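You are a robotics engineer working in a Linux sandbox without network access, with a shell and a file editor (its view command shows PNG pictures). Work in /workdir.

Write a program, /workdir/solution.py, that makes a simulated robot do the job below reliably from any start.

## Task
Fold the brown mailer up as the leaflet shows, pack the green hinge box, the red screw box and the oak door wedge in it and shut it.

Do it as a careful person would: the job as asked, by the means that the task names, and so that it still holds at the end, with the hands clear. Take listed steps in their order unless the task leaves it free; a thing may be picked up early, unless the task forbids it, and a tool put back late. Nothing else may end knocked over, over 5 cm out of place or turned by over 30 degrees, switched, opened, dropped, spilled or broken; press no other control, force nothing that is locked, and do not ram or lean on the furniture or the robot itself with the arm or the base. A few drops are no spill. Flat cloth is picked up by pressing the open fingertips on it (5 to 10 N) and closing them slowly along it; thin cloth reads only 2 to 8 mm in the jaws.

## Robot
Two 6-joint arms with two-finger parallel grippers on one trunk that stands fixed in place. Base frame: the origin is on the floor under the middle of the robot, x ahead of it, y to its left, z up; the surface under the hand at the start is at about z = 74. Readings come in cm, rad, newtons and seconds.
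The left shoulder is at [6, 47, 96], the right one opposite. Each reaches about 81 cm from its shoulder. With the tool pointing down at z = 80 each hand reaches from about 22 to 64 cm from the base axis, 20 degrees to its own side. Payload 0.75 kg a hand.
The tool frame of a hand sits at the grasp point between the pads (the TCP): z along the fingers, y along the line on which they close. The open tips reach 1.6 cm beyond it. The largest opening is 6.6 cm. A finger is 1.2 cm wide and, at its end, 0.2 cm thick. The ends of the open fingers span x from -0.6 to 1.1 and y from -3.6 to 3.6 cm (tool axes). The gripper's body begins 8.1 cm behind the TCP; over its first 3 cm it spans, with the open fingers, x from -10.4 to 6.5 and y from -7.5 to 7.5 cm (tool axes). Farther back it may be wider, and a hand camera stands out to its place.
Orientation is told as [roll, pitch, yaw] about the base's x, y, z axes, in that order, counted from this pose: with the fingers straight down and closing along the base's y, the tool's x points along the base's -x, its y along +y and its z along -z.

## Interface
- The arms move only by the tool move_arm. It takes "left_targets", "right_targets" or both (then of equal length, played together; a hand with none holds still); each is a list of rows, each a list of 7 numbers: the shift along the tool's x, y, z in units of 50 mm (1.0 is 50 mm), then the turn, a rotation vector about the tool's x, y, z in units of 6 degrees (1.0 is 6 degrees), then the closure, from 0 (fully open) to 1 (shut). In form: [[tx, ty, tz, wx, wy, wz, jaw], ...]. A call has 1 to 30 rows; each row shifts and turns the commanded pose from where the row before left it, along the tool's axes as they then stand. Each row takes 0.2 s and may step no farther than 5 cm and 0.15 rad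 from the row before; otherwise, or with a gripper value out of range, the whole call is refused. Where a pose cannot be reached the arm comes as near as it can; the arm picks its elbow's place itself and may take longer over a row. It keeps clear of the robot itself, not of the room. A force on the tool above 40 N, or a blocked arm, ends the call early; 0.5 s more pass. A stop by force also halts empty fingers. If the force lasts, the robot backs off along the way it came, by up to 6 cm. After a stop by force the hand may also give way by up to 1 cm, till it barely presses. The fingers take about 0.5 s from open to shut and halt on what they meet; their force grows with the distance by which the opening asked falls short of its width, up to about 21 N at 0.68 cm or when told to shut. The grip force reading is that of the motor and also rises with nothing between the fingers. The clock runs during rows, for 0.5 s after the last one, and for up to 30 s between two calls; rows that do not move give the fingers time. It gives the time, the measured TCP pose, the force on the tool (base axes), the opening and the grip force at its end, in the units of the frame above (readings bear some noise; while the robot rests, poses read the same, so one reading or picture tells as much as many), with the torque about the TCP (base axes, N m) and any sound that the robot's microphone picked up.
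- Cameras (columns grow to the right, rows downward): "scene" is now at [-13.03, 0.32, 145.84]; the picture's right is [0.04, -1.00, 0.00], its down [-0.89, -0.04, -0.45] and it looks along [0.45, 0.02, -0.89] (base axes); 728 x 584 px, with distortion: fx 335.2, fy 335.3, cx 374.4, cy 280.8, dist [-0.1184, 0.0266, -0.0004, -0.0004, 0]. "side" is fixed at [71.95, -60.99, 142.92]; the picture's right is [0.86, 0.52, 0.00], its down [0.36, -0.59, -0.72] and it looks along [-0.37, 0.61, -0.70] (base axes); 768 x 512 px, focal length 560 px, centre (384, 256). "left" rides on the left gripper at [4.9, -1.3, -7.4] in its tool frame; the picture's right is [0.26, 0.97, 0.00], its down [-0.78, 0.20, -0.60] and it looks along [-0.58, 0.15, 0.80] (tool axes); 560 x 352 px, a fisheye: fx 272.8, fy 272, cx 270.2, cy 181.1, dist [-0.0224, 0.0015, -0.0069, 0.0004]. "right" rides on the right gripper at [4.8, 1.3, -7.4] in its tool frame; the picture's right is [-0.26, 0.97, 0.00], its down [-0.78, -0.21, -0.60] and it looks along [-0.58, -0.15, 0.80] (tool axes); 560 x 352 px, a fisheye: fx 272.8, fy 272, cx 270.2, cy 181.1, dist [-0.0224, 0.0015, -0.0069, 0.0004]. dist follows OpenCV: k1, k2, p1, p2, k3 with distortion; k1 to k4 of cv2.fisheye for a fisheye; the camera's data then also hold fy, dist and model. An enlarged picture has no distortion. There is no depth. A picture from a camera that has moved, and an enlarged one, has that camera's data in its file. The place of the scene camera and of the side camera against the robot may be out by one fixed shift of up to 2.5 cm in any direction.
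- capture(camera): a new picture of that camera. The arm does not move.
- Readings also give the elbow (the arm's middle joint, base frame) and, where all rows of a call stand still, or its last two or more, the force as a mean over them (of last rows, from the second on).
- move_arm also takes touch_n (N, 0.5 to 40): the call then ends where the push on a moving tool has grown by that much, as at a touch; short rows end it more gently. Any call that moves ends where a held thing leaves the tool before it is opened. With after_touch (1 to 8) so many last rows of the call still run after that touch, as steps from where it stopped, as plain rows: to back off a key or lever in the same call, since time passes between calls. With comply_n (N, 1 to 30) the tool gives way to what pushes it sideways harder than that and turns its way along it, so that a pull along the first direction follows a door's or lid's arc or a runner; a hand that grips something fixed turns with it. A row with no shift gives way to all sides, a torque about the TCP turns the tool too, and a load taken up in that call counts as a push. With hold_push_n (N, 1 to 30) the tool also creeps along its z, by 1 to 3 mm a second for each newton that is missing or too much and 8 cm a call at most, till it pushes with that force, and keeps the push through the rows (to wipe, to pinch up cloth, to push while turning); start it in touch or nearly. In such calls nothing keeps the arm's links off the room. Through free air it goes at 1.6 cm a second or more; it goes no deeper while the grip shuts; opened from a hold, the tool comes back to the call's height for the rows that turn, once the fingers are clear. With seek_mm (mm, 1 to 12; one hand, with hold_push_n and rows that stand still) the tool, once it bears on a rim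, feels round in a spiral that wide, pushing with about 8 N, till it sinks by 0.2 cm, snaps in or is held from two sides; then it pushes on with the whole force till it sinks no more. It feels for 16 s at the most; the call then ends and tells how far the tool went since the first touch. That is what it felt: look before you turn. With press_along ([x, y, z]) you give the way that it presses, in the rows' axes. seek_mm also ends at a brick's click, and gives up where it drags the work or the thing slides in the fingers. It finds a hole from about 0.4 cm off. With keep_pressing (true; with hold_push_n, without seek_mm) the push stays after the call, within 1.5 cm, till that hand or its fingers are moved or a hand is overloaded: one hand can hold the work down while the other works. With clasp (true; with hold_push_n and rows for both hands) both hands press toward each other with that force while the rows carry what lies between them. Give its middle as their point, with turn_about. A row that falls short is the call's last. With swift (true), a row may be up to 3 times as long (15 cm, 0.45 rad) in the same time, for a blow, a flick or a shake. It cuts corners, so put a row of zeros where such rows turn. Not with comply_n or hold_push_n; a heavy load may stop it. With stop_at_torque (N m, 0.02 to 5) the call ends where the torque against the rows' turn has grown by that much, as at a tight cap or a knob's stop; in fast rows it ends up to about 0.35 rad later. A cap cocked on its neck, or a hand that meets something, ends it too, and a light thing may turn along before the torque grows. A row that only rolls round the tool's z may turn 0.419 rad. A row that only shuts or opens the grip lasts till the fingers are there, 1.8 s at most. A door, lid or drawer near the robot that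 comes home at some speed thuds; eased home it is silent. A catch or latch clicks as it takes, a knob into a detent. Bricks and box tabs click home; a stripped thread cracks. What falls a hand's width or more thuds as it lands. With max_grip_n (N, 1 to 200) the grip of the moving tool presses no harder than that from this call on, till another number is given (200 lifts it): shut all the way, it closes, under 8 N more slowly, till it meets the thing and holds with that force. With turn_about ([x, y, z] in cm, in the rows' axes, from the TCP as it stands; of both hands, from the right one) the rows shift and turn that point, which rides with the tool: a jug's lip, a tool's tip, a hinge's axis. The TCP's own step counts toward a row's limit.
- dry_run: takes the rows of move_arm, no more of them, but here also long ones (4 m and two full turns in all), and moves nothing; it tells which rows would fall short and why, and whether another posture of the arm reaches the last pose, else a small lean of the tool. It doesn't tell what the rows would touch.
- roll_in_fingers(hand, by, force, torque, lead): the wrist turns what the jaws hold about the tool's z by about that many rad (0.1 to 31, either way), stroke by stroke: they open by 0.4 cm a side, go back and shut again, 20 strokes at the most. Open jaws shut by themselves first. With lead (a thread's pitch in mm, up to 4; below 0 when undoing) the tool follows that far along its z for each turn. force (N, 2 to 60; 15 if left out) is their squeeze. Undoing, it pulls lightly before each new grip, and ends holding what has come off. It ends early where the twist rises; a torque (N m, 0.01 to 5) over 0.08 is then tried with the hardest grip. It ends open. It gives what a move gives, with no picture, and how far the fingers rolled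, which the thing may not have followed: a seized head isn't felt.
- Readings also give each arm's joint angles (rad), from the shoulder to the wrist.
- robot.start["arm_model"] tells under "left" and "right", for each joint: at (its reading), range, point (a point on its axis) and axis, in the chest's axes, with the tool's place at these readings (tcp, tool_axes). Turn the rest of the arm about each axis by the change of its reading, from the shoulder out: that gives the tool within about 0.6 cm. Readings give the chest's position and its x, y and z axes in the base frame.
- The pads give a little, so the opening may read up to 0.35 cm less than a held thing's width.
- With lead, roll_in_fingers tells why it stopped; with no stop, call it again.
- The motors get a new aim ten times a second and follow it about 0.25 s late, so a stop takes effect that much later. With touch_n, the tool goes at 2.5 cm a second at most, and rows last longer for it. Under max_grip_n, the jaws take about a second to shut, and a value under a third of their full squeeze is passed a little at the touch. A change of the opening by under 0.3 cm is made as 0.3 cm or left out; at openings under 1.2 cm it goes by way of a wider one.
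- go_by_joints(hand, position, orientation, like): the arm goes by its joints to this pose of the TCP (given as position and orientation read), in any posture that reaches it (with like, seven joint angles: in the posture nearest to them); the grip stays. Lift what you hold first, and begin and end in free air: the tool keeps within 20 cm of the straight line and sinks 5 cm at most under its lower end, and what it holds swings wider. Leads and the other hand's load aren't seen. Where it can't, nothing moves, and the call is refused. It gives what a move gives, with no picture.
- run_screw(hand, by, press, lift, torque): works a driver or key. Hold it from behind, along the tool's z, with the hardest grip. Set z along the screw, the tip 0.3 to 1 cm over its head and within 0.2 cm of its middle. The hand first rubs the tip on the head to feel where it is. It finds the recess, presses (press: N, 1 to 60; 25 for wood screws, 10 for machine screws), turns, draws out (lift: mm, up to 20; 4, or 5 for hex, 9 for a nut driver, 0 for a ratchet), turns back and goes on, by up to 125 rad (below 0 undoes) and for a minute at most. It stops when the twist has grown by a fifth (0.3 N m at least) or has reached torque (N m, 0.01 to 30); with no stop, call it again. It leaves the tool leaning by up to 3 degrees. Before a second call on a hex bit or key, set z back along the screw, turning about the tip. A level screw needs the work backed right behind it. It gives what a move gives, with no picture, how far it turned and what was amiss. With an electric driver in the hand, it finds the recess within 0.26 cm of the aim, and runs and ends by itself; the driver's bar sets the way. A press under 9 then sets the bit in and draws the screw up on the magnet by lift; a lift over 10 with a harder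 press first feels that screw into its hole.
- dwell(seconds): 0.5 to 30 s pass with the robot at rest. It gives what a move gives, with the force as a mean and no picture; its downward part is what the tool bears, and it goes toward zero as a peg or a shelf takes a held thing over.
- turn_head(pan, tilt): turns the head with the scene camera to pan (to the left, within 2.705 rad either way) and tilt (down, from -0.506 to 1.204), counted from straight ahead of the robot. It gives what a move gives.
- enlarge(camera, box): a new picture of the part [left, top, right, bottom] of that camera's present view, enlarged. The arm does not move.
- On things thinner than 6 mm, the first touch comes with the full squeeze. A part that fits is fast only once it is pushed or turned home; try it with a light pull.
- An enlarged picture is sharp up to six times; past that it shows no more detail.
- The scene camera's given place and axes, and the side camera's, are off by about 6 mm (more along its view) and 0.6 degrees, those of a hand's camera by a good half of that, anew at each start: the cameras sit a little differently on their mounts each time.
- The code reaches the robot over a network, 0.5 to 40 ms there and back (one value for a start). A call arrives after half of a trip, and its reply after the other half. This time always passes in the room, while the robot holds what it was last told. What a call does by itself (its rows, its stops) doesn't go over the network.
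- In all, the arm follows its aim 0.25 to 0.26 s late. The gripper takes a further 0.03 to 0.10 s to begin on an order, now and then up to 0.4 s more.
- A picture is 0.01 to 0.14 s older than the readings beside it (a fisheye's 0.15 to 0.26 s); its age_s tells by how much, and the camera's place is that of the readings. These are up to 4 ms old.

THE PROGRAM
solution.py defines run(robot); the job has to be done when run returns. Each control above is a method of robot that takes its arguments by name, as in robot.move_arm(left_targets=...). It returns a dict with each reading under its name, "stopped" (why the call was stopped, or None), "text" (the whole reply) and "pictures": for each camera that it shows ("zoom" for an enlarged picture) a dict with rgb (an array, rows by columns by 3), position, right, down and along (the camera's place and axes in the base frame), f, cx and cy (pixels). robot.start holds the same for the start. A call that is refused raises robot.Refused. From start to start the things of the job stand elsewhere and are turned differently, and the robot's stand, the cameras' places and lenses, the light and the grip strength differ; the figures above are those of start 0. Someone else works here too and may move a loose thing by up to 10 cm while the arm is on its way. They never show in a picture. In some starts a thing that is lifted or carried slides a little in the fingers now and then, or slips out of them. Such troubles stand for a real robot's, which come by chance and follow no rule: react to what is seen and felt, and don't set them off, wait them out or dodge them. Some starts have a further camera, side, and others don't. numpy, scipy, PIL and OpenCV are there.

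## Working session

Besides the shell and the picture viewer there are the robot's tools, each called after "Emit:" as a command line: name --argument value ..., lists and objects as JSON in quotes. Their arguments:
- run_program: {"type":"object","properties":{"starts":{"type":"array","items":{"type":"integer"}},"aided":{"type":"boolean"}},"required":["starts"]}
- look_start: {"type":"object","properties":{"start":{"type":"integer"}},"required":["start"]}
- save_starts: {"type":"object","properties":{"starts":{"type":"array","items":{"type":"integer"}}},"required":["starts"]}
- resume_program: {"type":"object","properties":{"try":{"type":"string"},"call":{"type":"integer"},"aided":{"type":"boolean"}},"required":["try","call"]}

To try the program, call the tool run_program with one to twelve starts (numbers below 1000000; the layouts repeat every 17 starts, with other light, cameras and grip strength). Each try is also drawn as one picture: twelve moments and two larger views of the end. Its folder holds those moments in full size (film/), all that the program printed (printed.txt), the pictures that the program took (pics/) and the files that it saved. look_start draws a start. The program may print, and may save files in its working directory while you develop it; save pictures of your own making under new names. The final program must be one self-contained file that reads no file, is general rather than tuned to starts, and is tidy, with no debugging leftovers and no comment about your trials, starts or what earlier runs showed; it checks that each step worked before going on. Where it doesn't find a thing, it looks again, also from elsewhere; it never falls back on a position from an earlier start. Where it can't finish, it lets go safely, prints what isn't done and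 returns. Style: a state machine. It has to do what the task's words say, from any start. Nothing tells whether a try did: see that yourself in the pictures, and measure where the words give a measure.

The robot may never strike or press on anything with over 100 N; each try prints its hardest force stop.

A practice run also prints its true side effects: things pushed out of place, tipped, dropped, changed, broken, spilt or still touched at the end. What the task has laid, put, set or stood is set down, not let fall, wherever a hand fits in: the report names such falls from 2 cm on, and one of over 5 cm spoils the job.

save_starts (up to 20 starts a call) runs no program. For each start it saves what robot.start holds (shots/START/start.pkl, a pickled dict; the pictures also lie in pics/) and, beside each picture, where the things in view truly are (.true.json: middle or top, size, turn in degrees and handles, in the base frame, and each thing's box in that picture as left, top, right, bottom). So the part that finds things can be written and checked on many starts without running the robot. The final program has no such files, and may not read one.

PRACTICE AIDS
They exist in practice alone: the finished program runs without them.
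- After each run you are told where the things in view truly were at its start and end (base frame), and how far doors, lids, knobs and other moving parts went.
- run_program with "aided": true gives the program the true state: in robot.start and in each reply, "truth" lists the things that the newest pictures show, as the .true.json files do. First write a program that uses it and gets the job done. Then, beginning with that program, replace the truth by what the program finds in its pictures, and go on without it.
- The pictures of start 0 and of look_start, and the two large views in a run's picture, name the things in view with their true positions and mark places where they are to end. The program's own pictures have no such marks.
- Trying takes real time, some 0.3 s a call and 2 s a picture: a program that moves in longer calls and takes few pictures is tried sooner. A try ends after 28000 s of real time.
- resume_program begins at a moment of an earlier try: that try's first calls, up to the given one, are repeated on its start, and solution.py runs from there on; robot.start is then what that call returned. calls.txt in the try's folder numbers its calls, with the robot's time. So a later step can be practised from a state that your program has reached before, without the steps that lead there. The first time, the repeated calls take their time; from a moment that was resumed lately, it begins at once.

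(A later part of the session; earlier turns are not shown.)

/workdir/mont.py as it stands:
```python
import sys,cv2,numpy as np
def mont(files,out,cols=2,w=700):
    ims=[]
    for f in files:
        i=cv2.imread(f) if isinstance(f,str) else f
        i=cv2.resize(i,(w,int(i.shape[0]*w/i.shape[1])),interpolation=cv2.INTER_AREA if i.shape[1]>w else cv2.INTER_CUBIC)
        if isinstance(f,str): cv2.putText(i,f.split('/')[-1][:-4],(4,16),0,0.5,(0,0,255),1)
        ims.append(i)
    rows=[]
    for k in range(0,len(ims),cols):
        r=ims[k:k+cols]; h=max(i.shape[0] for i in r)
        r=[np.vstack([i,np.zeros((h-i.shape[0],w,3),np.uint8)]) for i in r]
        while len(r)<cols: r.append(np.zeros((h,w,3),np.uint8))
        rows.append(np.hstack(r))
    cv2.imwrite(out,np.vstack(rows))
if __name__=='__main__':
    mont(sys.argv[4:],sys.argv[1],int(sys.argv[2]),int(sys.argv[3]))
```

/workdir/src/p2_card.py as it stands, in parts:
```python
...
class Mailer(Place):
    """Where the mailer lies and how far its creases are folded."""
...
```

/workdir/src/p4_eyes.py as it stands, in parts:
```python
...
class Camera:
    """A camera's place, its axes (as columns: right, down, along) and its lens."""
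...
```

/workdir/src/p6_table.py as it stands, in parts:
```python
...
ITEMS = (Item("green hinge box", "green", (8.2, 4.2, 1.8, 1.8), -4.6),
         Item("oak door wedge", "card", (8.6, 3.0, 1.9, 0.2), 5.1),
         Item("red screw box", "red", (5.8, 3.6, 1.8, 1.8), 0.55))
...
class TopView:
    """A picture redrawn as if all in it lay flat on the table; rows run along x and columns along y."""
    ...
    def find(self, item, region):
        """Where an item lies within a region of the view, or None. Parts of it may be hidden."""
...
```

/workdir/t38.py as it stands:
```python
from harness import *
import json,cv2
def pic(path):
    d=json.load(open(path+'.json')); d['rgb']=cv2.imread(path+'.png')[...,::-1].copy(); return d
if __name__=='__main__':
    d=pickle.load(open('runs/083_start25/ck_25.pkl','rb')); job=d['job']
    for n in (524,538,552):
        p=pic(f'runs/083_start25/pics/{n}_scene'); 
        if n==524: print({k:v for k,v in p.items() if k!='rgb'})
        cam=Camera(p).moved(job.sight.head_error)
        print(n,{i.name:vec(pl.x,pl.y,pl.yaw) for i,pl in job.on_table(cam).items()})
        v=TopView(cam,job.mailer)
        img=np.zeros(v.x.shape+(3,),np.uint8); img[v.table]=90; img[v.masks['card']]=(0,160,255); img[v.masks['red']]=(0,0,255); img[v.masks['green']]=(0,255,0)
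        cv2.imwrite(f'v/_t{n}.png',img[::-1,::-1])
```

Emit:
run_program --starts '[19,21,23,27,29,34,35,39,47,49]'

```text
start 19: the program ran to its end; ended at 1070 s after 581 calls; force stops 0; side effects: none; picture: runs/084_start19/film.png
truly, at the start (base frame, cm): brown mailer middle [33.5, -12.2, 74.1], turned -72.0 degrees; green hinge box middle [35.2, 24.6, 74.9], turned -57.0 degrees; brown mailer inside top [33.9, -12.1, 74.3], turned -72.0 degrees; red screw box middle [56.3, -50.2, 74.9], turned -22.0 degrees; oak door wedge middle [28.8, -42.9, 74.9], turned -35.0 degrees; brown mailer left outer wall middle [29.5, -0.1, 74.1], turned to -0.0 degrees (shut 90.0, open 0.0); brown mailer left wall top middle [28.4, 3.2, 74.1], turned to 0.0 degrees (shut 90.0, open 0.0); brown mailer left front ear middle [21.6, -3.8, 74.1], turned to -0.0 degrees (shut 90.0, open 0.0); brown mailer left inner wall middle [27.4, 6.5, 74.1], turned to 0.0 degrees (shut 90.0, open 0.0); brown mailer left back ear middle [38.1, 1.6, 74.1], turned to 0.0 degrees (shut 90.0, open 0.0); brown mailer front wall middle [25.1, -15.0, 74.1], turned to 0.0 degrees (shut 90.0, open 0.0); brown mailer back wall middle [41.9, -9.5, 74.1], turned to -0.0 degrees (shut 90.0, open 0.0); brown mailer left lid wing middle [46.7, 3.5, 74.1], turned to 0.0 degrees (shut 90.0, open 0.0); brown mailer right inner wall middle [39.6, -30.9, 74.1], turned to 0.0 degrees (shut 90.0, open 0.0); brown mailer lid middle [50.1, -6.8, 74.1], turned to -0.0 degrees (shut 90.0, open 0.0); brown mailer right wall top middle [38.5, -27.7, 74.1], turned to 0.0 degrees (shut 90.0, open 0.0)
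truly, at the end (base frame, cm): brown mailer middle [36.0, -0.6, 74.1], turned -90.0 degrees; green hinge box middle [36.5, 4.0, 75.2], turned -180.0 degrees; brown mailer inside top [36.4, -0.6, 74.3], turned -90.0 degrees; red screw box middle [36.1, -1.5, 75.2], turned -180.0 degrees; oak door wedge middle [36.1, -6.4, 75.2], turned -179.0 degrees; brown mailer right wall top middle [36.0, -9.9, 80.5], turned to 87.8 degrees (shut 90.0, open 0.0); brown mailer right front ear middle [32.9, -9.9, 77.2], turned to 89.5 degrees (shut 90.0, open 0.0); brown mailer right outer wall middle [36.0, -10.2, 77.3], turned to 89.6 degrees (shut 90.0, open 0.0); brown mailer left wall top middle [36.0, 8.6, 80.5], turned to 89.3 degrees (shut 90.0, open 0.0); brown mailer right inner wall middle [36.0, -9.6, 77.4], turned to 92.1 degrees (shut 90.0, open 0.0); brown mailer right lid wing middle [36.2, -9.2, 77.9], turned to 88.5 degrees (shut 90.0, open 0.0); brown mailer right back ear middle [39.1, -9.9, 77.1], turned to 89.5 degrees (shut 90.0, open 0.0); brown mailer left front ear middle [32.9, 8.6, 77.2], turned to 89.5 degrees (shut 90.0, open 0.0); brown mailer left outer wall middle [36.0, 9.0, 77.3], turned to 89.6 degrees (shut 90.0, open 0.0); brown mailer left inner wall middle [36.0, 8.3, 77.4], turned to 90.0 degrees (shut 90.0, open 0.0); brown mailer left lid wing middle [36.2, 7.8, 77.9], turned to 89.0 degrees (shut 90.0, open 0.0)
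truly, parts that move: brown mailer left outer wall turns from 90 (shut) to 0 (open) degrees: -0 at the start, -0 to 90.4 on the way, 89.6 at the end; brown mailer left wall top turns from 90 (shut) to 0 (open) degrees: 0 at the start, 0 to 89.9 on the way, 89.3 at the end; brown mailer left front ear turns from 90 (shut) to 0 (open) degrees: -0 at the start, -31.4 to 152.5 on the way, 89.5 at the end; brown mailer left inner wall turns from 90 (shut) to 0 (open) degrees: 0 at the start, 0 to 109.2 on the way, 90 at the end; brown mailer left back ear turns from 90 (shut) to 0 (open) degrees: 0 at the start, -30.9 to 154.2 on the way, 89.5 at the end; brown mailer front wall turns from 90 (shut) to 0 (open) degrees: 0 at the start, 0 to 147.9 on the way, 89.4 at the end; brown mailer back wall turns from 90 (shut) to 0 (open) degrees: -0 at the start, -0 to 149.1 on the way, 91 at the end; brown mailer left lid wing turns from 90 (shut) to 0 (open) degrees: 0 at the start, -14.1 to 91.6 on the way, 89 at the end

start 21: the program ran to its end; ended at 1345 s after 758 calls; force stops 0; side effects: none; picture: runs/084_start21/film.png
truly, at the start (base frame, cm): brown mailer middle [35.0, -6.9, 74.1], turned -73.0 degrees; green hinge box middle [48.1, 24.5, 74.9], turned -3.0 degrees; brown mailer inside top [35.4, -6.7, 74.3], turned -73.0 degrees; red screw box middle [53.1, -33.1, 74.9], turned 8.0 degrees; oak door wedge middle [51.8, -24.4, 74.9], turned -90.0 degrees; brown mailer right inner wall middle [40.7, -25.7, 74.1], turned to 0.0 degrees (shut 90.0, open 0.0); brown mailer right wall top middle [39.7, -22.4, 74.1], turned to 0.0 degrees (shut 90.0, open 0.0); brown mailer right outer wall middle [38.7, -19.1, 74.1], turned to -0.0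 degrees (shut 90.0, open 0.0); brown mailer right back ear middle [46.7, -15.6, 74.1], turned to 0.0 degrees (shut 90.0, open 0.0); brown mailer right front ear middle [30.1, -20.6, 74.1], turned to -0.0 degrees (shut 90.0, open 0.0); brown mailer right lid wing middle [54.9, -12.1, 74.1], turned to 0.0 degrees (shut 90.0, open 0.0); brown mailer left wall top middle [30.3, 8.7, 74.1], turned to 0.0 degrees (shut 90.0, open 0.0); brown mailer left outer wall middle [31.3, 5.3, 74.1], turned to -0.0 degrees (shut 90.0, open 0.0); brown mailer left inner wall middle [29.3, 12.0, 74.1], turned to 0.0 degrees (shut 90.0, open 0.0); brown mailer left front ear middle [23.3, 1.9, 74.1], turned to -0.0 degrees (shut 90.0, open 0.0); brown mailer left back ear middle [39.9, 6.9, 74.1], turned to 0.0 degrees (shut 90.0, open 0.0)
truly, at the end (base frame, cm): brown mailer middle [38.7, -0.5, 74.1], turned -90.0 degrees; green hinge box middle [39.0, 4.3, 75.2], turned 180.0 degrees; brown mailer inside top [39.1, -0.5, 74.3], turned -90.0 degrees; red screw box middle [59.0, -49.7, 74.9], turned 0.0 degrees; oak door wedge middle [39.0, -5.8, 75.2], turned 178.0 degrees; brown mailer left lid wing middle [46.5, 10.3, 85.6], turned to 2.0 degrees (shut 90.0, open 0.0); brown mailer right lid wing middle [46.5, -11.3, 85.6], turned to 0.1 degrees (shut 90.0, open 0.0); brown mailer right wall top middle [38.7, -9.8, 80.5], turned to 88.7 degrees (shut 90.0, open 0.0); brown mailer left wall top middle [38.7, 8.8, 80.5], turned to 90.2 degrees (shut 90.0, open 0.0); brown mailer right front ear middle [35.5, -9.7, 77.2], turned to 89.5 degrees (shut 90.0, open 0.0); brown mailer left front ear middle [35.5, 8.8, 77.2], turned to 89.5 degrees (shut 90.0, open 0.0); brown mailer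 right outer wall middle [38.7, -10.1, 77.3], turned to 89.6 degrees (shut 90.0, open 0.0); brown mailer left outer wall middle [38.7, 9.1, 77.3], turned to 89.6 degrees (shut 90.0, open 0.0); brown mailer right inner wall middle [38.7, -9.4, 77.4], turned to 90.7 degrees (shut 90.0, open 0.0); brown mailer left inner wall middle [38.7, 8.4, 77.3], turned to 89.1 degrees (shut 90.0, open 0.0); brown mailer right back ear middle [41.9, -9.7, 77.2], turned to 89.5 degrees (shut 90.0, open 0.0)
truly, parts that move: brown mailer right inner wall turns from 90 (shut) to 0 (open) degrees: 0 at the start, 0 to 110.7 on the way, 90.7 at the end; brown mailer right wall top turns from 90 (shut) to 0 (open) degrees: 0 at the start, 0 to 89.5 on the way, 88.7 at the end; brown mailer right outer wall turns from 90 (shut) to 0 (open) degrees: -0 at the start, -0 to 90.4 on the way, 89.6 at the end; brown mailer right back ear turns from 90 (shut) to 0 (open) degrees: 0 at the start, -19.3 to 156.9 on the way, 89.5 at the end; brown mailer right front ear turns from 90 (shut) to 0 (open) degrees: -0 at the start, -36.2 to 147.7 on the way, 89.5 at the end; brown mailer right lid wing turns from 90 (shut) to 0 (open) degrees: 0 at the start, 0 to 0.2 on the way, 0.1 at the end; brown mailer left wall top turns from 90 (shut) to 0 (open) degrees: 0 at the start, -0.4 to 90.8 on the way, 90.2 at the end; brown mailer left outer wall turns from 90 (shut) to 0 (open) degrees: -0 at the start, -0.1 to 90.4 on the way, 89.6 at the end
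pack: the right hand cannot reach [ 59. -50.  85.]
pack: the red screw box is not to be seen
pack: the red screw box is not to be seen
pack: the red screw box is not to be seen
pack: the red screw box is not to be seen
pack: the red screw box is not to be seen
pack: the red screw box is not to be seen
pack: the red screw box is not to be seen
Gave up at pack. Not done: packing the red screw box, shutting the lid.

start 23: the program ran to its end; ended at 1051 s after 589 calls; force stops 0; side effects: none; picture: runs/084_start23/film.png
truly, at the start (base frame, cm): brown mailer middle [32.4, -5.9, 74.1], turned -98.0 degrees; green hinge box middle [24.9, 40.8, 74.9], turned -17.0 degrees; brown mailer inside top [32.8, -5.9, 74.3], turned -98.0 degrees; red screw box middle [28.6, -34.8, 74.9], turned -167.0 degrees; oak door wedge middle [42.0, -30.8, 74.9], turned 155.0 degrees; brown mailer right inner wall middle [29.7, -25.4, 74.1], turned to 0.0 degrees (shut 90.0, open 0.0); brown mailer right wall top middle [30.2, -22.0, 74.1], turned to 0.0 degrees (shut 90.0, open 0.0); brown mailer right back ear middle [39.4, -18.7, 74.1], turned to 0.0 degrees (shut 90.0, open 0.0); brown mailer right outer wall middle [30.7, -18.5, 74.1], turned to -0.0 degrees (shut 90.0, open 0.0); brown mailer right lid wing middle [48.3, -18.9, 74.1], turned to 0.0 degrees (shut 90.0, open 0.0); brown mailer left front ear middle [25.4, 6.9, 74.1], turned to -0.0 degrees (shut 90.0, open 0.0); brown mailer right front ear middle [22.2, -16.4, 74.1], turned to -0.0 degrees (shut 90.0, open 0.0); brown mailer left outer wall middle [34.1, 6.7, 74.1], turned to -0.0 degrees (shut 90.0, open 0.0); brown mailer left wall top middle [34.6, 10.2, 74.1], turned to 0.0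 degrees (shut 90.0, open 0.0); brown mailer left inner wall middle [35.0, 13.6, 74.1], turned to 0.0 degrees (shut 90.0, open 0.0); brown mailer front wall middle [23.7, -4.7, 74.1], turned to 0.0 degrees (shut 90.0, open 0.0)
truly, at the end (base frame, cm): brown mailer middle [35.7, -1.6, 74.1], turned -91.0 degrees; green hinge box middle [36.2, 3.3, 75.2], turned -179.0 degrees; brown mailer inside top [36.1, -1.6, 74.3], turned -91.0 degrees; red screw box middle [35.6, -2.4, 75.2], turned -2.0 degrees; oak door wedge middle [35.8, -6.8, 75.2], turned -1.0 degrees; brown mailer right wall top middle [35.6, -10.9, 80.5], turned to 88.5 degrees (shut 90.0, open 0.0); brown mailer right front ear middle [32.4, -10.8, 77.2], turned to 89.5 degrees (shut 90.0, open 0.0); brown mailer right outer wall middle [35.6, -11.2, 77.3], turned to 89.6 degrees (shut 90.0, open 0.0); brown mailer right inner wall middle [35.6, -10.5, 77.4], turned to 91.2 degrees (shut 90.0, open 0.0); brown mailer right lid wing middle [35.7, -10.1, 77.9], turned to 88.6 degrees (shut 90.0, open 0.0); brown mailer left wall top middle [35.8, 7.7, 80.5], turned to 83.5 degrees (shut 90.0, open 0.0); brown mailer right back ear middle [38.7, -10.9, 77.1], turned to 89.5 degrees (shut 90.0, open 0.0); brown mailer left front ear middle [32.6, 7.7, 77.2], turned to 89.5 degrees (shut 90.0, open 0.0); brown mailer left outer wall middle [35.8, 8.0, 77.3], turned to 89.6 degrees (shut 90.0, open 0.0); brown mailer left inner wall middle [35.8, 7.3, 77.4], turned to 95.9 degrees (shut 90.0, open 0.0); brown mailer left lid wing middle [35.9, 6.9, 77.9], turned to 89.0 degrees (shut 90.0, open 0.0)
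truly, parts that move: brown mailer right inner wall turns from 90 (shut) to 0 (open) degrees: 0 at the start, 0 to 113.5 on the way, 91.2 at the end; brown mailer right wall top turns from 90 (shut) to 0 (open) degrees: 0 at the start, 0 to 89.4 on the way, 88.5 at the end; brown mailer right back ear turns from 90 (shut) to 0 (open) degrees: 0 at the start, -17.4 to 153.6 on the way, 89.5 at the end; brown mailer right outer wall turns from 90 (shut) to 0 (open) degrees: -0 at the start, -0 to 90.4 on the way, 89.6 at the end; brown mailer right lid wing turns from 90 (shut) to 0 (open) degrees: 0 at the start, -1 to 92.2 on the way, 88.6 at the end; brown mailer left front ear turns from 90 (shut) to 0 (open) degrees: -0 at the start, -17.8 to 146.3 on the way, 89.5 at the end; brown mailer right front ear turns from 90 (shut) to 0 (open) degrees: -0 at the start, -25.9 to 153.1 on the way, 89.5 at the end; brown mailer left outer wall turns from 90 (shut) to 0 (open) degrees: -0 at the start, -0 to 90.7 on the way, 89.6 at the end

start 27: the program ran to its end; ended at 1038 s after 580 calls; force stops 0; side effects: none; picture: runs/084_start27/film.png
truly, at the start (base frame, cm): brown mailer middle [36.0, -6.6, 74.1], turned -109.0 degrees; green hinge box middle [25.1, 37.7, 74.9], turned -169.0 degrees; brown mailer inside top [36.4, -6.7, 74.3], turned -109.0 degrees; red screw box middle [39.1, -27.7, 74.9], turned 135.0 degrees; oak door wedge middle [27.3, -39.4, 74.9], turned -94.0 degrees; brown mailer left front ear middle [31.6, 7.3, 74.1], turned to -0.0 degrees (shut 90.0, open 0.0); brown mailer left outer wall middle [40.1, 5.5, 74.1], turned to -0.0 degrees (shut 90.0, open 0.0); brown mailer left wall top middle [41.2, 8.8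, 74.1], turned to 0.0 degrees (shut 90.0, open 0.0); brown mailer front wall middle [27.7, -3.8, 74.1], turned to 0.0 degrees (shut 90.0, open 0.0); brown mailer left inner wall middle [42.3, 12.0, 74.1], turned to 0.0 degrees (shut 90.0, open 0.0); brown mailer left back ear middle [48.0, 1.8, 74.1], turned to 0.0 degrees (shut 90.0, open 0.0); brown mailer right back ear middle [40.5, -20.5, 74.1], turned to 0.0 degrees (shut 90.0, open 0.0); brown mailer right inner wall middle [29.7, -25.2, 74.1], turned to 0.0 degrees (shut 90.0, open 0.0); brown mailer right lid wing middle [49.1, -22.4, 74.1], turned to 0.0 degrees (shut 90.0, open 0.0); brown mailer right wall top middle [30.8, -22.0, 74.1], turned to -0.0 degrees (shut 90.0, open 0.0); brown mailer back wall middle [44.4, -9.4, 74.1], turned to -0.0 degrees (shut 90.0, open 0.0)
truly, at the end (base frame, cm): brown mailer middle [36.6, -0.7, 74.1], turned -90.0 degrees; green hinge box middle [37.5, 4.0, 75.2], turned 0.0 degrees; brown mailer inside top [37.0, -0.7, 74.3], turned -90.0 degrees; red screw box middle [36.5, -1.7, 75.2], turned 1.0 degrees; oak door wedge middle [36.5, -6.5, 75.2], turned 179.0 degrees; brown mailer right wall top middle [36.6, -10.0, 80.5], turned to 87.5 degrees (shut 90.0, open 0.0); brown mailer right front ear middle [33.4, -10.0, 77.2], turned to 89.7 degrees (shut 90.0, open 0.0); brown mailer right outer wall middle [36.6, -10.3, 77.3], turned to 89.6 degrees (shut 90.0, open 0.0); brown mailer right inner wall middle [36.6, -9.6, 77.4], turned to 92.3 degrees (shut 90.0, open 0.0); brown mailer right lid wing middle [36.7, -9.2, 77.9], turned to 88.5 degrees (shut 90.0, open 0.0); brown mailer left wall top middle [36.5, 8.6, 80.5], turned to 87.8 degrees (shut 90.0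, open 0.0); brown mailer right back ear middle [39.7, -10.0, 77.1], turned to 89.5 degrees (shut 90.0, open 0.0); brown mailer left front ear middle [33.4, 8.6, 77.2], turned to 89.5 degrees (shut 90.0, open 0.0); brown mailer left outer wall middle [36.5, 8.9, 77.3], turned to 89.6 degrees (shut 90.0, open 0.0); brown mailer left inner wall middle [36.5, 8.2, 77.4], turned to 91.6 degrees (shut 90.0, open 0.0); brown mailer left lid wing middle [36.7, 7.8, 77.9], turned to 89.0 degrees (shut 90.0, open 0.0)
truly, parts that move: brown mailer left front ear turns from 90 (shut) to 0 (open) degrees: -0 at the start, -27.9 to 149.1 on the way, 89.5 at the end; brown mailer left outer wall turns from 90 (shut) to 0 (open) degrees: -0 at the start, -0.1 to 90.4 on the way, 89.6 at the end; brown mailer left wall top turns from 90 (shut) to 0 (open) degrees: 0 at the start, -0.4 to 89.2 on the way, 87.8 at the end; brown mailer front wall turns from 90 (shut) to 0 (open) degrees: 0 at the start, 0 to 146.5 on the way, 89.3 at the end; brown mailer left inner wall turns from 90 (shut) to 0 (open) degrees: 0 at the start, 0 to 113.3 on the way, 91.6 at the end; brown mailer left back ear turns from 90 (shut) to 0 (open) degrees: 0 at the start, -29.9 to 154 on the way, 89.5 at the end; brown mailer right back ear turns from 90 (shut) to 0 (open) degrees: 0 at the start, -18 to 155 on the way, 89.5 at the end; brown mailer right inner wall turns from 90 (shut) to 0 (open) degrees: 0 at the start, -0.1 to 110.8 on the way, 92.3 at the end

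start 29: the program ran to its end; ended at 1066 s after 593 calls; force stops 0; side effects: none; picture: runs/084_start29/film.png
truly, at the start (base frame, cm): brown mailer middle [35.3, -6.4, 74.1], turned -109.0 degrees; green hinge box middle [37.1, 24.8, 74.9], turned 102.0 degrees; brown mailer inside top [35.7, -6.5, 74.3], turned -109.0 degrees; red screw box middle [24.1, -33.1, 74.9], turned -84.0 degrees; oak door wedge middle [34.1, -36.4, 74.9], turned 25.0 degrees; brown mailer right inner wall middle [28.9, -25.0, 74.1], turned to 0.0 degrees (shut 90.0, open 0.0); brown mailer right back ear middle [39.6, -20.3, 74.1], turned to 0.0 degrees (shut 90.0, open 0.0); brown mailer right wall top middle [30.0, -21.8, 74.1], turned to 0.0 degrees (shut 90.0, open 0.0); brown mailer right outer wall middle [31.1, -18.5, 74.1], turned to 0.0 degrees (shut 90.0, open 0.0); brown mailer right lid wing middle [48.3, -22.3, 74.1], turned to 0.0 degrees (shut 90.0, open 0.0); brown mailer front wall middle [27.0, -3.5, 74.2], turned to -0.0 degrees (shut 90.0, open 0.0); brown mailer left front ear middle [30.9, 7.5, 74.2], turned to -0.0 degrees (shut 90.0, open 0.0); brown mailer right front ear middle [23.3, -14.7, 74.2], turned to -0.0 degrees (shut 90.0, open 0.0); brown mailer back wall middle [43.6, -9.3, 74.1], turned to -0.0 degrees (shut 90.0, open 0.0); brown mailer left outer wall middle [39.5, 5.6, 74.1], turned to -0.0 degrees (shut 90.0, open 0.0); brown mailer lid middle [51.8, -12.1, 74.1], turned to -0.0 degrees (shut 90.0, open 0.0)
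truly, at the end (base frame, cm): brown mailer middle [36.7, -0.8, 74.1], turned -91.0 degrees; green hinge box middle [36.7, 4.1, 75.2], turned -1.0 degrees; brown mailer inside top [37.1, -0.8, 74.3], turned -91.0 degrees; red screw box middle [37.1, -1.6, 75.2], turned 180.0 degrees; oak door wedge middle [37.0, -6.3, 75.2], turned -179.0 degrees; brown mailer right wall top middle [36.6, -10.0, 80.5], turned to 90.2 degrees (shut 90.0, open 0.0); brown mailer right front ear middle [33.4, -10.0, 77.2], turned to 89.5 degrees (shut 90.0, open 0.0); brown mailer right outer wall middle [36.6, -10.4, 77.3], turned to 89.6 degrees (shut 90.0, open 0.0); brown mailer right inner wall middle [36.6, -9.7, 77.3], turned to 89.9 degrees (shut 90.0, open 0.0); brown mailer right lid wing middle [36.8, -9.3, 77.9], turned to 88.2 degrees (shut 90.0, open 0.0); brown mailer left wall top middle [36.8, 8.5, 80.5], turned to 88.0 degrees (shut 90.0, open 0.0); brown mailer right back ear middle [39.7, -10.0, 77.1], turned to 89.5 degrees (shut 90.0, open 0.0); brown mailer left front ear middle [33.6, 8.5, 77.2], turned to 89.5 degrees (shut 90.0, open 0.0); brown mailer left outer wall middle [36.8, 8.9, 77.3], turned to 89.6 degrees (shut 90.0, open 0.0); brown mailer left inner wall middle [36.8, 8.1, 77.4], turned to 91.4 degrees (shut 90.0, open 0.0); brown mailer left lid wing middle [36.9, 7.7, 77.9], turned to 89.0 degrees (shut 90.0, open 0.0)
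truly, parts that move: brown mailer right inner wall turns from 90 (shut) to 0 (open) degrees: 0 at the start, 0 to 108.8 on the way, 89.9 at the end; brown mailer right back ear turns from 90 (shut) to 0 (open) degrees: 0 at the start, -19 to 152.6 on the way, 89.5 at the end; brown mailer right wall top turns from 90 (shut) to 0 (open) degrees: 0 at the start, -0.3 to 90.6 on the way, 90.2 at the end; brown mailer right outer wall turns from 90 (shut) to 0 (open) degrees: 0 at the start, -0.1 to 90.4 on the way, 89.6 at the end; brown mailer right lid wing turns from 90 (shut) to 0 (open) degrees: 0 at the start, -2.5 to 90.5 on the way, 88.2 at the end; brown mailer front wall turns from 90 (shut) to 0 (open) degrees: -0 at the start, -0 to 148 on the way, 89.3 at the end; brown mailer left front ear turns from 90 (shut) to 0 (open) degrees: -0 at the start, -32.3 to 146.2 on the way, 89.5 at the end; brown mailer right front ear turns from 90 (shut) to 0 (open) degrees: -0 at the start, -31.2 to 152.7 on the way, 89.5 at the end

start 34: the program ran to its end; ended at 1074 s after 601 calls; force stops 0; side effects: none; picture: runs/084_start34/film.png
truly, at the start (base frame, cm): brown mailer middle [31.9, -11.5, 74.1], turned -119.0 degrees; green hinge box middle [45.2, 24.6, 74.9], turned 116.0 degrees; brown mailer inside top [32.3, -11.7, 74.3], turned -119.0 degrees; red screw box middle [30.0, -34.5, 74.9], turned 57.0 degrees; oak door wedge middle [49.8, -36.7, 74.9], turned -179.0 degrees; brown mailer left outer wall middle [38.2, -0.4, 74.1], turned to -0.0 degrees (shut 90.0, open 0.0); brown mailer left wall top middle [39.9, 2.7, 74.1], turned to 0.0 degrees (shut 90.0, open 0.0); brown mailer left front ear middle [30.1, 3.0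, 74.1], turned to -0.0 degrees (shut 90.0, open 0.0); brown mailer left inner wall middle [41.6, 5.6, 74.1], turned to 0.0 degrees (shut 90.0, open 0.0); brown mailer left back ear middle [45.2, -5.5, 74.1], turned to 0.0 degrees (shut 90.0, open 0.0); brown mailer front wall middle [24.3, -7.2, 74.1], turned to 0.0 degrees (shut 90.0, open 0.0); brown mailer back wall middle [39.6, -15.8, 74.1], turned to -0.0 degrees (shut 90.0, open 0.0); brown mailer right back ear middle [33.7, -26.0, 74.1], turned to 0.0 degrees (shut 90.0, open 0.0); brown mailer right lid wing middle [41.9, -29.5, 74.1], turned to 0.0 degrees (shut 90.0, open 0.0); brown mailer left lid wing middle [52.4, -10.7, 74.1], turned to 0.0 degrees (shut 90.0, open 0.0); brown mailer right wall top middle [23.9, -25.6, 74.1], turned to 0.0 degrees (shut 90.0, open 0.0)
truly, at the end (base frame, cm): brown mailer middle [37.0, -0.9, 74.1], turned -91.0 degrees; green hinge box middle [37.7, 4.0, 75.2], turned 0.0 degrees; brown mailer inside top [37.4, -0.9, 74.3], turned -91.0 degrees; red screw box middle [37.1, -1.8, 75.2], turned -1.0 degrees; oak door wedge middle [37.3, -6.2, 75.2], turned 0.0 degrees; brown mailer right wall top middle [36.9, -10.2, 80.5], turned to 89.3 degrees (shut 90.0, open 0.0); brown mailer right front ear middle [33.7, -10.1, 77.2], turned to 89.5 degrees (shut 90.0, open 0.0); brown mailer right outer wall middle [36.9, -10.5, 77.3], turned to 89.6 degrees (shut 90.0, open 0.0); brown mailer right inner wall middle [36.9, -9.8, 77.4], turned to 90.9 degrees (shut 90.0, open 0.0); brown mailer right lid wing middle [37.0, -9.4, 77.9], turned to 88.2 degrees (shut 90.0, open 0.0); brown mailer left wall top middle [37.2, 8.4, 80.5], turned to 89.8 degrees (shut 90.0, open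 0.0); brown mailer right back ear middle [40.0, -10.2, 77.1], turned to 89.5 degrees (shut 90.0, open 0.0); brown mailer left front ear middle [34.0, 8.4, 77.2], turned to 89.5 degrees (shut 90.0, open 0.0); brown mailer left outer wall middle [37.2, 8.7, 77.3], turned to 89.6 degrees (shut 90.0, open 0.0); brown mailer left inner wall middle [37.2, 8.0, 77.4], turned to 89.6 degrees (shut 90.0, open 0.0); brown mailer left lid wing middle [37.3, 7.6, 77.9], turned to 89.0 degrees (shut 90.0, open 0.0)
truly, parts that move: brown mailer left outer wall turns from 90 (shut) to 0 (open) degrees: -0 at the start, -0.1 to 90.4 on the way, 89.6 at the end; brown mailer left wall top turns from 90 (shut) to 0 (open) degrees: 0 at the start, -0.8 to 90.8 on the way, 89.8 at the end; brown mailer left front ear turns from 90 (shut) to 0 (open) degrees: -0 at the start, -27.9 to 148 on the way, 89.5 at the end; brown mailer left inner wall turns from 90 (shut) to 0 (open) degrees: 0 at the start, 0 to 111.9 on the way, 89.6 at the end; brown mailer left back ear turns from 90 (shut) to 0 (open) degrees: 0 at the start, -33.1 to 156 on the way, 89.5 at the end; brown mailer front wall turns from 90 (shut) to 0 (open) degrees: 0 at the start, 0 to 147.1 on the way, 89.3 at the end; brown mailer back wall turns from 90 (shut) to 0 (open) degrees: -0 at the start, -0 to 149.5 on the way, 91 at the end; brown mailer right back ear turns from 90 (shut) to 0 (open) degrees: 0 at the start, -19.5 to 159.3 on the way, 89.5 at the end

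start 35: the program ran to its end; ended at 1209 s after 704 calls; force stops 0; side effects: none; picture: runs/084_start35/film.png
truly, at the start (base frame, cm): brown mailer middle [50.9, -0.6, 74.1], turned 88.0 degrees; green hinge box middle [43.8, 22.9, 74.9], turned -96.0 degrees; brown mailer inside top [50.5, -0.6, 74.3], turned 88.0 degrees; red screw box middle [30.9, -27.8, 74.9], turned -154.0 degrees; oak door wedge middle [52.3, -35.0, 74.9], turned 153.0 degrees; brown mailer right lid wing middle [33.7, 10.7, 74.1], turned to 0.0 degrees (shut 90.0, open 0.0); brown mailer lid middle [33.4, -0.1, 74.1], turned to -0.0 degrees (shut 90.0, open 0.0); brown mailer right back ear middle [42.5, 11.4, 74.1], turned to 0.0 degrees (shut 90.0, open 0.0); brown mailer back wall middle [42.1, -0.4, 74.1], turned to -0.0 degrees (shut 90.0, open 0.0); brown mailer tuck flap middle [25.2, 0.1, 74.1], turned to -0.0 degrees (shut 90.0, open 0.0); brown mailer left back ear middle [41.9, -12.1, 74.1], turned to 0.0 degrees (shut 90.0, open 0.0); brown mailer left lid wing middle [33.1, -10.9, 74.1], turned to 0.0 degrees (shut 90.0, open 0.0); brown mailer left inner wall middle [50.3, -20.3, 74.1], turned to 0.0 degrees (shut 90.0, open 0.0); brown mailer right outer wall middle [51.2, 12.1, 74.1], turned to -0.0 degrees (shut 90.0, open 0.0); brown mailer left wall top middle [50.4, -16.8, 74.1], turned to 0.0 degrees (shut 90.0, open 0.0); brown mailer right wall top middle [51.3, 15.6, 74.1], turned to 0.0 degrees (shut 90.0, open 0.0)
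truly, at the end (base frame, cm): brown mailer middle [36.0, -0.9, 74.1], turned -91.0 degrees; green hinge box middle [36.3, 3.9, 75.2], turned 179.0 degrees; brown mailer inside top [36.4, -1.0, 74.3], turned -91.0 degrees; red screw box middle [36.5, -1.5, 75.2], turned 0.0 degrees; oak door wedge middle [36.3, -6.2, 75.2], turned 2.0 degrees; brown mailer right wall top middle [35.9, -10.2, 80.5], turned to 88.1 degrees (shut 90.0, open 0.0); brown mailer right front ear middle [32.7, -10.2, 77.2], turned to 89.5 degrees (shut 90.0, open 0.0); brown mailer right outer wall middle [35.9, -10.6, 77.3], turned to 89.6 degrees (shut 90.0, open 0.0); brown mailer left wall top middle [36.2, 8.3, 80.5], turned to 89.7 degrees (shut 90.0, open 0.0); brown mailer right inner wall middle [35.9, -9.9, 77.4], turned to 91.7 degrees (shut 90.0, open 0.0); brown mailer right lid wing middle [36.0, -9.5, 77.9], turned to 88.6 degrees (shut 90.0, open 0.0); brown mailer right back ear middle [39.0, -10.2, 77.1], turned to 89.5 degrees (shut 90.0, open 0.0); brown mailer left front ear middle [33.0, 8.4, 77.2], turned to 89.5 degrees (shut 90.0, open 0.0); brown mailer left outer wall middle [36.2, 8.7, 77.3], turned to 89.6 degrees (shut 90.0, open 0.0); brown mailer left inner wall middle [36.2, 7.9, 77.4], turned to 89.6 degrees (shut 90.0, open 0.0); brown mailer left lid wing middle [36.3, 7.5, 77.9], turned to 89.0 degrees (shut 90.0, open 0.0)
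truly, parts that move: brown mailer right lid wing turns from 90 (shut) to 0 (open) degrees: 0 at the start, -3 to 99.5 on the way, 88.6 at the end; brown mailer lid turns from 90 (shut) to 0 (open) degrees: -0 at the start, -45.4 to 91.5 on the way, 91.5 at the end; brown mailer right back ear turns from 90 (shut) to 0 (open) degrees: 0 at the start, -21.4 to 156.7 on the way, 89.5 at the end; brown mailer back wall turns from 90 (shut) to 0 (open) degrees: -0 at the start, -0.1 to 150.3 on the way, 90.8 at the end; brown mailer tuck flap turns from 90 (shut) to 0 (open) degrees: -0 at the start, -1.5 to 114 on the way, 88.1 at the end; brown mailer left back ear turns from 90 (shut) to 0 (open) degrees: 0 at the start, -36 to 153.1 on the way, 89.5 at the end; brown mailer left lid wing turns from 90 (shut) to 0 (open) degrees: 0 at the start, -14.1 to 91.1 on the way, 89 at the end; brown mailer left inner wall turns from 90 (shut) to 0 (open) degrees: 0 at the start, -0.1 to 106.8 on the way, 89.6 at the end
pack: the thing has slipped out
crease_tuck_flap: the jaws hold no card

start 39: the program ran to its end; ended at 1114 s after 627 calls; force stops 0; side effects: none; picture: runs/084_start39/film.png
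truly, at the start (base frame, cm): brown mailer middle [29.8, -7.0, 74.1], turned -79.0 degrees; green hinge box middle [30.5, 29.2, 74.9], turned -118.0 degrees; brown mailer inside top [30.2, -6.9, 74.3], turned -79.0 degrees; red screw box middle [37.9, -42.3, 74.9], turned -9.0 degrees; oak door wedge middle [25.5, -35.6, 74.9], turned 133.0 degrees; brown mailer left outer wall middle [27.4, 5.5, 74.1], turned to -0.0 degrees (shut 90.0, open 0.0); brown mailer left wall top middle [26.7, 8.9, 74.1], turned to 0.0 degrees (shut 90.0, open 0.0); brown mailer left back ear middle [36.1, 6.1, 74.1], turned to 0.0 degrees (shut 90.0, open 0.0); brown mailer left front ear middle [19.1, 2.9, 74.1], turned to -0.0 degrees (shut 90.0, open 0.0); brown mailer back wall middle [38.4, -5.4, 74.1], turned to -0.0 degrees (shut 90.0, open 0.0); brown mailer left inner wall middle [26.1, 12.3, 74.1], turned to 0.0 degrees (shut 90.0, open 0.0); brown mailer front wall middle [21.1, -8.6, 74.1], turned to 0.0 degrees (shut 90.0, open 0.0); brown mailer left lid wing middle [44.9, 6.8, 74.1], turned to 0.0 degrees (shut 90.0, open 0.0); brown mailer lid middle [46.9, -3.8, 74.1], turned to -0.0 degrees (shut 90.0, open 0.0); brown mailer right outer wall middle [32.1, -19.5, 74.1], turned to -0.0 degrees (shut 90.0, open 0.0); brown mailer right back ear middle [40.5, -16.9, 74.1], turned to 0.0 degrees (shut 90.0, open 0.0)
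truly, at the end (base frame, cm): brown mailer middle [36.1, -1.1, 74.1], turned -91.0 degrees; green hinge box middle [36.5, 3.7, 75.2], turned 179.0 degrees; brown mailer inside top [36.5, -1.1, 74.3], turned -91.0 degrees; red screw box middle [36.2, -2.1, 75.2], turned 180.0 degrees; oak door wedge middle [36.2, -6.5, 75.2], turned 0.0 degrees; brown mailer right wall top middle [36.0, -10.4, 80.5], turned to 88.5 degrees (shut 90.0, open 0.0); brown mailer right front ear middle [32.8, -10.4, 77.2], turned to 89.5 degrees (shut 90.0, open 0.0); brown mailer right outer wall middle [36.0, -10.7, 77.3], turned to 89.6 degrees (shut 90.0, open 0.0); brown mailer left wall top middle [36.3, 8.1, 80.5], turned to 88.6 degrees (shut 90.0, open 0.0); brown mailer right inner wall middle [36.0, -10.1, 77.4], turned to 91.8 degrees (shut 90.0, open 0.0); brown mailer right lid wing middle [36.1, -9.7, 77.9], turned to 88.0 degrees (shut 90.0, open 0.0); brown mailer right back ear middle [39.1, -10.5, 77.1], turned to 89.5 degrees (shut 90.0, open 0.0); brown mailer left front ear middle [33.1, 8.2, 77.2], turned to 89.5 degrees (shut 90.0, open 0.0); brown mailer left outer wall middle [36.3, 8.5, 77.3], turned to 89.6 degrees (shut 90.0, open 0.0); brown mailer left inner wall middle [36.3, 7.7, 77.4], turned to 90.8 degrees (shut 90.0, open 0.0); brown mailer left lid wing middle [36.4, 7.3, 77.9], turned to 89.0 degrees (shut 90.0, open 0.0)
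truly, parts that move: brown mailer left outer wall turns from 90 (shut) to 0 (open) degrees: -0 at the start, -0.1 to 90.4 on the way, 89.6 at the end; brown mailer left wall top turns from 90 (shut) to 0 (open) degrees: 0 at the start, -0.5 to 89 on the way, 88.6 at the end; brown mailer left back ear turns from 90 (shut) to 0 (open) degrees: 0 at the start, -30.9 to 154.9 on the way, 89.5 at the end; brown mailer left front ear turns from 90 (shut) to 0 (open) degrees: -0 at the start, -43.2 to 150.5 on the way, 89.5 at the end; brown mailer back wall turns from 90 (shut) to 0 (open) degrees: -0 at the start, -0.1 to 149 on the way, 90.9 at the end; brown mailer left inner wall turns from 90 (shut) to 0 (open) degrees: 0 at the start, -0.1 to 109.2 on the way, 90.8 at the end; brown mailer front wall turns from 90 (shut) to 0 (open) degrees: 0 at the start, 0 to 150.7 on the way, 89.3 at the end; brown mailer left lid wing turns from 90 (shut) to 0 (open) degrees: 0 at the start, -14.6 to 91.3 on the way, 89 at the end
pack: the thing has slipped out
pack: the jaws missed the green hinge box

start 47: the program ran to its end; ended at 1175 s after 682 calls; force stops 0; side effects: none; picture: runs/084_start47/film.png
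truly, at the start (base frame, cm): brown mailer middle [41.3, 3.1, 74.1], turned 33.0 degrees; green hinge box middle [38.4, 38.8, 74.9], turned 142.0 degrees; brown mailer inside top [41.0, 3.5, 74.3], turned 33.0 degrees; red screw box middle [38.4, -31.0, 74.9], turned 125.0 degrees; oak door wedge middle [54.3, -29.0, 74.9], turned -35.0 degrees; brown mailer left front ear middle [36.1, -10.6, 74.1], turned to -0.0 degrees (shut 90.0, open 0.0); brown mailer left back ear middle [26.7, 4.0, 74.1], turned to 0.0 degrees (shut 90.0, open 0.0); brown mailer left lid wing middle [22.7, 11.9, 74.1], turned to -0.0 degrees (shut 90.0, open 0.0); brown mailer back wall middle [36.4, 10.5, 74.1], turned to -0.0 degrees (shut 90.0, open 0.0); brown mailer lid middle [31.7, 17.7, 74.1], turned to -0.0 degrees (shut 90.0, open 0.0); brown mailer left outer wall middle [30.6, -3.8, 74.1], turned to -0.0 degrees (shut 90.0, open 0.0); brown mailer left wall top middle [27.7, -5.7, 74.1], turned to -0.0 degrees (shut 90.0, open 0.0); brown mailer left inner wall middle [24.8, -7.6, 74.1], turned to -0.0 degrees (shut 90.0, open 0.0); brown mailer front wall middle [46.0, -4.2, 74.1], turned to 0.0 degrees (shut 90.0, open 0.0); brown mailer tuck flap middle [27.2, 24.7, 74.1], turned to -0.0 degrees (shut 90.0, open 0.0); brown mailer right lid wing middle [40.7, 23.7, 74.1], turned to 0.0 degrees (shut 90.0, open 0.0)
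truly, at the end (base frame, cm): brown mailer middle [39.0, -0.4, 74.1], turned -90.0 degrees; green hinge box middle [39.7, 4.1, 75.2], turned 1.0 degrees; brown mailer inside top [39.4, -0.4, 74.3], turned -90.0 degrees; red screw box middle [38.9, -41.9, 74.9], turned -180.0 degrees; oak door wedge middle [61.9, -44.3, 74.9], turned -1.0 degrees; brown mailer left lid wing middle [46.7, 10.4, 85.6], turned to 1.9 degrees (shut 90.0, open 0.0); brown mailer right lid wing middle [46.9, -11.1, 85.6], turned to 0.4 degrees (shut 90.0, open 0.0); brown mailer right wall top middle [39.1, -9.7, 80.5], turned to 88.3 degrees (shut 90.0, open 0.0); brown mailer left wall top middle [39.0, 8.9, 80.5], turned to 88.4 degrees (shut 90.0, open 0.0); brown mailer right front ear middle [35.9, -9.7, 77.2], turned to 89.5 degrees (shut 90.0, open 0.0); brown mailer left front ear middle [35.8, 8.8, 77.2], turned to 89.5 degrees (shut 90.0, open 0.0); brown mailer right outer wall middle [39.1, -10.0, 77.3], turned to 89.6 degrees (shut 90.0, open 0.0); brown mailer left outer wall middle [39.0, 9.2, 77.3], turned to 89.6 degrees (shut 90.0, open 0.0); brown mailer right inner wall middle [39.1, -9.3, 77.4], turned to 91.1 degrees (shut 90.0, open 0.0); brown mailer left inner wall middle [39.0, 8.5, 77.4], turned to 91.0 degrees (shut 90.0, open 0.0); brown mailer right back ear middle [42.3, -9.6, 77.2], turned to 89.5 degrees (shut 90.0, open 0.0)
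truly, parts that move: brown mailer left front ear turns from 90 (shut) to 0 (open) degrees: -0 at the start, -28.1 to 148.2 on the way, 89.5 at the end; brown mailer left back ear turns from 90 (shut) to 0 (open) degrees: 0 at the start, -32.5 to 156.2 on the way, 89.5 at the end; brown mailer left lid wing turns from 90 (shut) to 0 (open) degrees: -0 at the start, -12.5 to 36.6 on the way, 1.9 at the end; brown mailer back wall turns from 90 (shut) to 0 (open) degrees: -0 at the start, -0.1 to 149.2 on the way, 89.2 at the end; brown mailer lid turns from 90 (shut) to 0 (open) degrees: -0 at the start, -42.9 to 4.3 on the way, -21.3 at the end; brown mailer left outer wall turns from 90 (shut) to 0 (open) degrees: -0 at the start, -0.1 to 90.4 on the way, 89.6 at the end; brown mailer left wall top turns from 90 (shut) to 0 (open) degrees: -0 at the start, -0.6 to 89.8 on the way, 88.4 at the end; brown mailer left inner wall turns from 90 (shut) to 0 (open) degrees: -0 at the start, -0 to 109.7 on the way, 91 at the end
inspect: the mailer does not look as it should
pack: the right arm has no posture for the next step
pack: the right arm has no posture for the next step
pack: the right arm has no posture for the next step
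pack: the right arm has no posture for the next step
pack: the right arm has no posture for the next step
pack: the right arm has no posture for the next step
pack: the right arm has no posture for the next step
pack: the right arm has no posture for the next step
Gave up at pack. Not done: packing the oak door wedge, packing the red screw box, shutting the lid.

start 49: the program ran to its end; ended at 1160 s after 665 calls; force stops 0; side effects: none; picture: runs/084_start49/film.png
truly, at the start (base frame, cm): brown mailer middle [35.2, 7.9, 74.1], turned 147.0 degrees; green hinge box middle [34.0, 33.8, 74.9], turned 51.0 degrees; brown mailer inside top [35.0, 7.6, 74.3], turned 147.0 degrees; red screw box middle [32.0, -36.4, 74.9], turned -125.0 degrees; oak door wedge middle [46.5, -27.6, 74.9], turned -62.0 degrees; brown mailer front wall middle [40.0, 15.3, 74.1], turned to 0.0 degrees (shut 90.0, open 0.0); brown mailer right outer wall middle [24.6, 15.0, 74.1], turned to -0.0 degrees (shut 90.0, open 0.0); brown mailer right front ear middle [30.2, 21.6, 74.1], turned to -0.0 degrees (shut 90.0, open 0.0); brown mailer back wall middle [30.3, 0.6, 74.1], turned to -0.0 degrees (shut 90.0, open 0.0); brown mailer right wall top middle [21.6, 16.9, 74.1], turned to -0.0 degrees (shut 90.0, open 0.0); brown mailer right back ear middle [20.6, 7.2, 74.1], turned to 0.0 degrees (shut 90.0, open 0.0); brown mailer right inner wall middle [18.8, 18.8, 74.1], turned to 0.0 degrees (shut 90.0, open 0.0); brown mailer left front ear middle [49.8, 8.7, 74.1], turned to -0.0 degrees (shut 90.0, open 0.0); brown mailer left outer wall middle [45.8, 0.9, 74.1], turned to -0.0 degrees (shut 90.0, open 0.0); brown mailer left lid wing middle [34.6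, -12.6, 74.1], turned to 0.0 degrees (shut 90.0, open 0.0); brown mailer left back ear middle [40.2, -5.8, 74.1], turned to 0.0 degrees (shut 90.0, open 0.0)
truly, at the end (base frame, cm): brown mailer middle [37.4, -0.8, 74.1], turned -90.0 degrees; green hinge box middle [38.2, 3.9, 75.2], turned 0.0 degrees; brown mailer inside top [37.8, -0.8, 74.3], turned -90.0 degrees; red screw box middle [38.0, -1.7, 75.2], turned 179.0 degrees; oak door wedge middle [37.8, -6.6, 75.2], turned 174.0 degrees; brown mailer right wall top middle [37.3, -10.0, 80.5], turned to 88.3 degrees (shut 90.0, open 0.0); brown mailer right front ear middle [34.1, -10.0, 77.2], turned to 89.5 degrees (shut 90.0, open 0.0); brown mailer right outer wall middle [37.3, -10.4, 77.3], turned to 89.6 degrees (shut 90.0, open 0.0); brown mailer right inner wall middle [37.3, -9.7, 77.4], turned to 91.4 degrees (shut 90.0, open 0.0); brown mailer right lid wing middle [37.4, -9.3, 77.9], turned to 88.7 degrees (shut 90.0, open 0.0); brown mailer left wall top middle [37.4, 8.5, 80.5], turned to 86.7 degrees (shut 90.0, open 0.0); brown mailer right back ear middle [40.4, -10.0, 77.1], turned to 89.5 degrees (shut 90.0, open 0.0); brown mailer left front ear middle [34.2, 8.5, 77.2], turned to 89.5 degrees (shut 90.0, open 0.0); brown mailer left outer wall middle [37.4, 8.8, 77.3], turned to 89.6 degrees (shut 90.0, open 0.0); brown mailer left inner wall middle [37.4, 8.1, 77.4], turned to 92.6 degrees (shut 90.0, open 0.0); brown mailer left lid wing middle [37.5, 7.7, 77.9], turned to 89.0 degrees (shut 90.0, open 0.0)
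truly, parts that move: brown mailer front wall turns from 90 (shut) to 0 (open) degrees: 0 at the start, 0 to 144.7 on the way, 89.4 at the end; brown mailer right outer wall turns from 90 (shut) to 0 (open) degrees: -0 at the start, -0 to 90.4 on the way, 89.6 at the end; brown mailer right front ear turns from 90 (shut) to 0 (open) degrees: -0 at the start, -24.6 to 154.8 on the way, 89.5 at the end; brown mailer back wall turns from 90 (shut) to 0 (open) degrees: -0 at the start, -0 to 149.1 on the way, 90.9 at the end; brown mailer right wall top turns from 90 (shut) to 0 (open) degrees: -0 at the start, -0 to 88.7 on the way, 88.3 at the end; brown mailer right back ear turns from 90 (shut) to 0 (open) degrees: 0 at the start, -18.7 to 155 on the way, 89.5 at the end; brown mailer right inner wall turns from 90 (shut) to 0 (open) degrees: 0 at the start, 0 to 107.4 on the way, 91.4 at the end; brown mailer left front ear turns from 90 (shut) to 0 (open) degrees: -0 at the start, -22.8 to 147.2 on the way, 89.5 at the end
survey: the mailer is not to be seen
```

```bash
cd /workdir && export OMP_NUM_THREADS=1; for s in 21 47 49; do ls runs/084_start$s/pics | grep -E "scene.png" | tr '\n' ' '; echo; done; cat > t40.py <<'EOF'
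from t38 import *
import glob
for r in sys.argv[1:]:
    s=''
    for f in sorted(glob.glob(f'runs/{r}/pics/*_scene.png'))[2:]:
        n=int(f.split('/')[-1][:3]); cam=Camera(pic(f[:-4])); v=TopView(cam,Mailer(0,0,0))
        out=[]
        for i in ITEMS:
            p=v.find(i,(v.x<70)&(abs(v.y)>20)&((v.x<58)|(abs(v.y)>38)))
            if p: out.append(f'{i.name[0]}{p.x:.0f}/{p.y:.0f}')
        s+=f' {n}:'+','.join(out)
    print(r,s)
EOF
python3 t40.py 084_start21 084_start47
```

```text
000_scene.png 003_scene.png 097_scene.png 101_scene.png 103_scene.png 111_scene.png 129_scene.png 137_scene.png 155_scene.png 162_scene.png 179_scene.png 523_scene.png 542_scene.png 549_scene.png 568_scene.png 575_scene.png 605_scene.png 635_scene.png 664_scene.png 693_scene.png 722_scene.png 751_scene.png 780_scene.png 
000_scene.png 003_scene.png 097_scene.png 101_scene.png 103_scene.png 111_scene.png 129_scene.png 137_scene.png 154_scene.png 180_scene.png 607_scene.png 625_scene.png 632_scene.png 646_scene.png 657_scene.png 672_scene.png 683_scene.png 694_scene.png 709_scene.png 724_scene.png 
000_scene.png 003_scene.png 011_scene.png 104_scene.png 108_scene.png 110_scene.png 118_scene.png 136_scene.png 144_scene.png 161_scene.png 578_scene.png 597_scene.png 604_scene.png 624_scene.png 631_scene.png 650_scene.png 
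084_start21  97:g46/23,o49/-25,r51/-34 101:g46/23,o49/-25,r50/-34 103:g46/23,o49/-25,r51/-34 111:g46/23,o49/-25,r51/-34 129:g47/39,o49/-25,r50/-34 137:g48/39,o49/-25,r51/-34 155:g47/39,o44/-43,r51/-34 162:g48/39,o44/-43,r51/-34 179:g48/39,o44/-43,r50/-52 523:g47/39,o44/-43,r50/-52 542:o44/-43,r49/-52 549:o44/-43,r50/-52 568:r50/-52 575:r50/-52 605:r56/-50 635:r56/-50 664:r56/-50 693:r56/-50 722:r56/-50 751:r56/-50 780:r56/-50
084_start47  97:g39/41,o55/-27,r39/-30 101:g39/41,o55/-27,r39/-29 103:g39/41,o55/-27,r39/-29 111:g39/41,o55/-27,r39/-30 129:g39/41,o53/-41,r39/-30 137:g39/41,o53/-41,r39/-30 154:g39/41,o53/-41,r40/-40 180:g39/41,o53/-41,r40/-41 607:g39/41,o53/-41,r40/-40 625:o53/-41,r40/-40 632:o53/-41,r40/-40 646:o63/-43,r40/-40 657:o63/-43,r40/-40 672:o63/-43,r40/-40 683:o63/-43,r40/-41 694:o63/-43,r40/-40 709:o63/-43,r40/-40 724:o63/-43,r40/-40
```

```bash
cd /workdir && python3 mont.py v/a.png 2 640 runs/084_start21/pics/605_scene.png runs/084_start47/pics/646_scene.png runs/084_start49/pics/003_scene.png runs/084_start49/pics/011_scene.png
```

```text
(no output)
```

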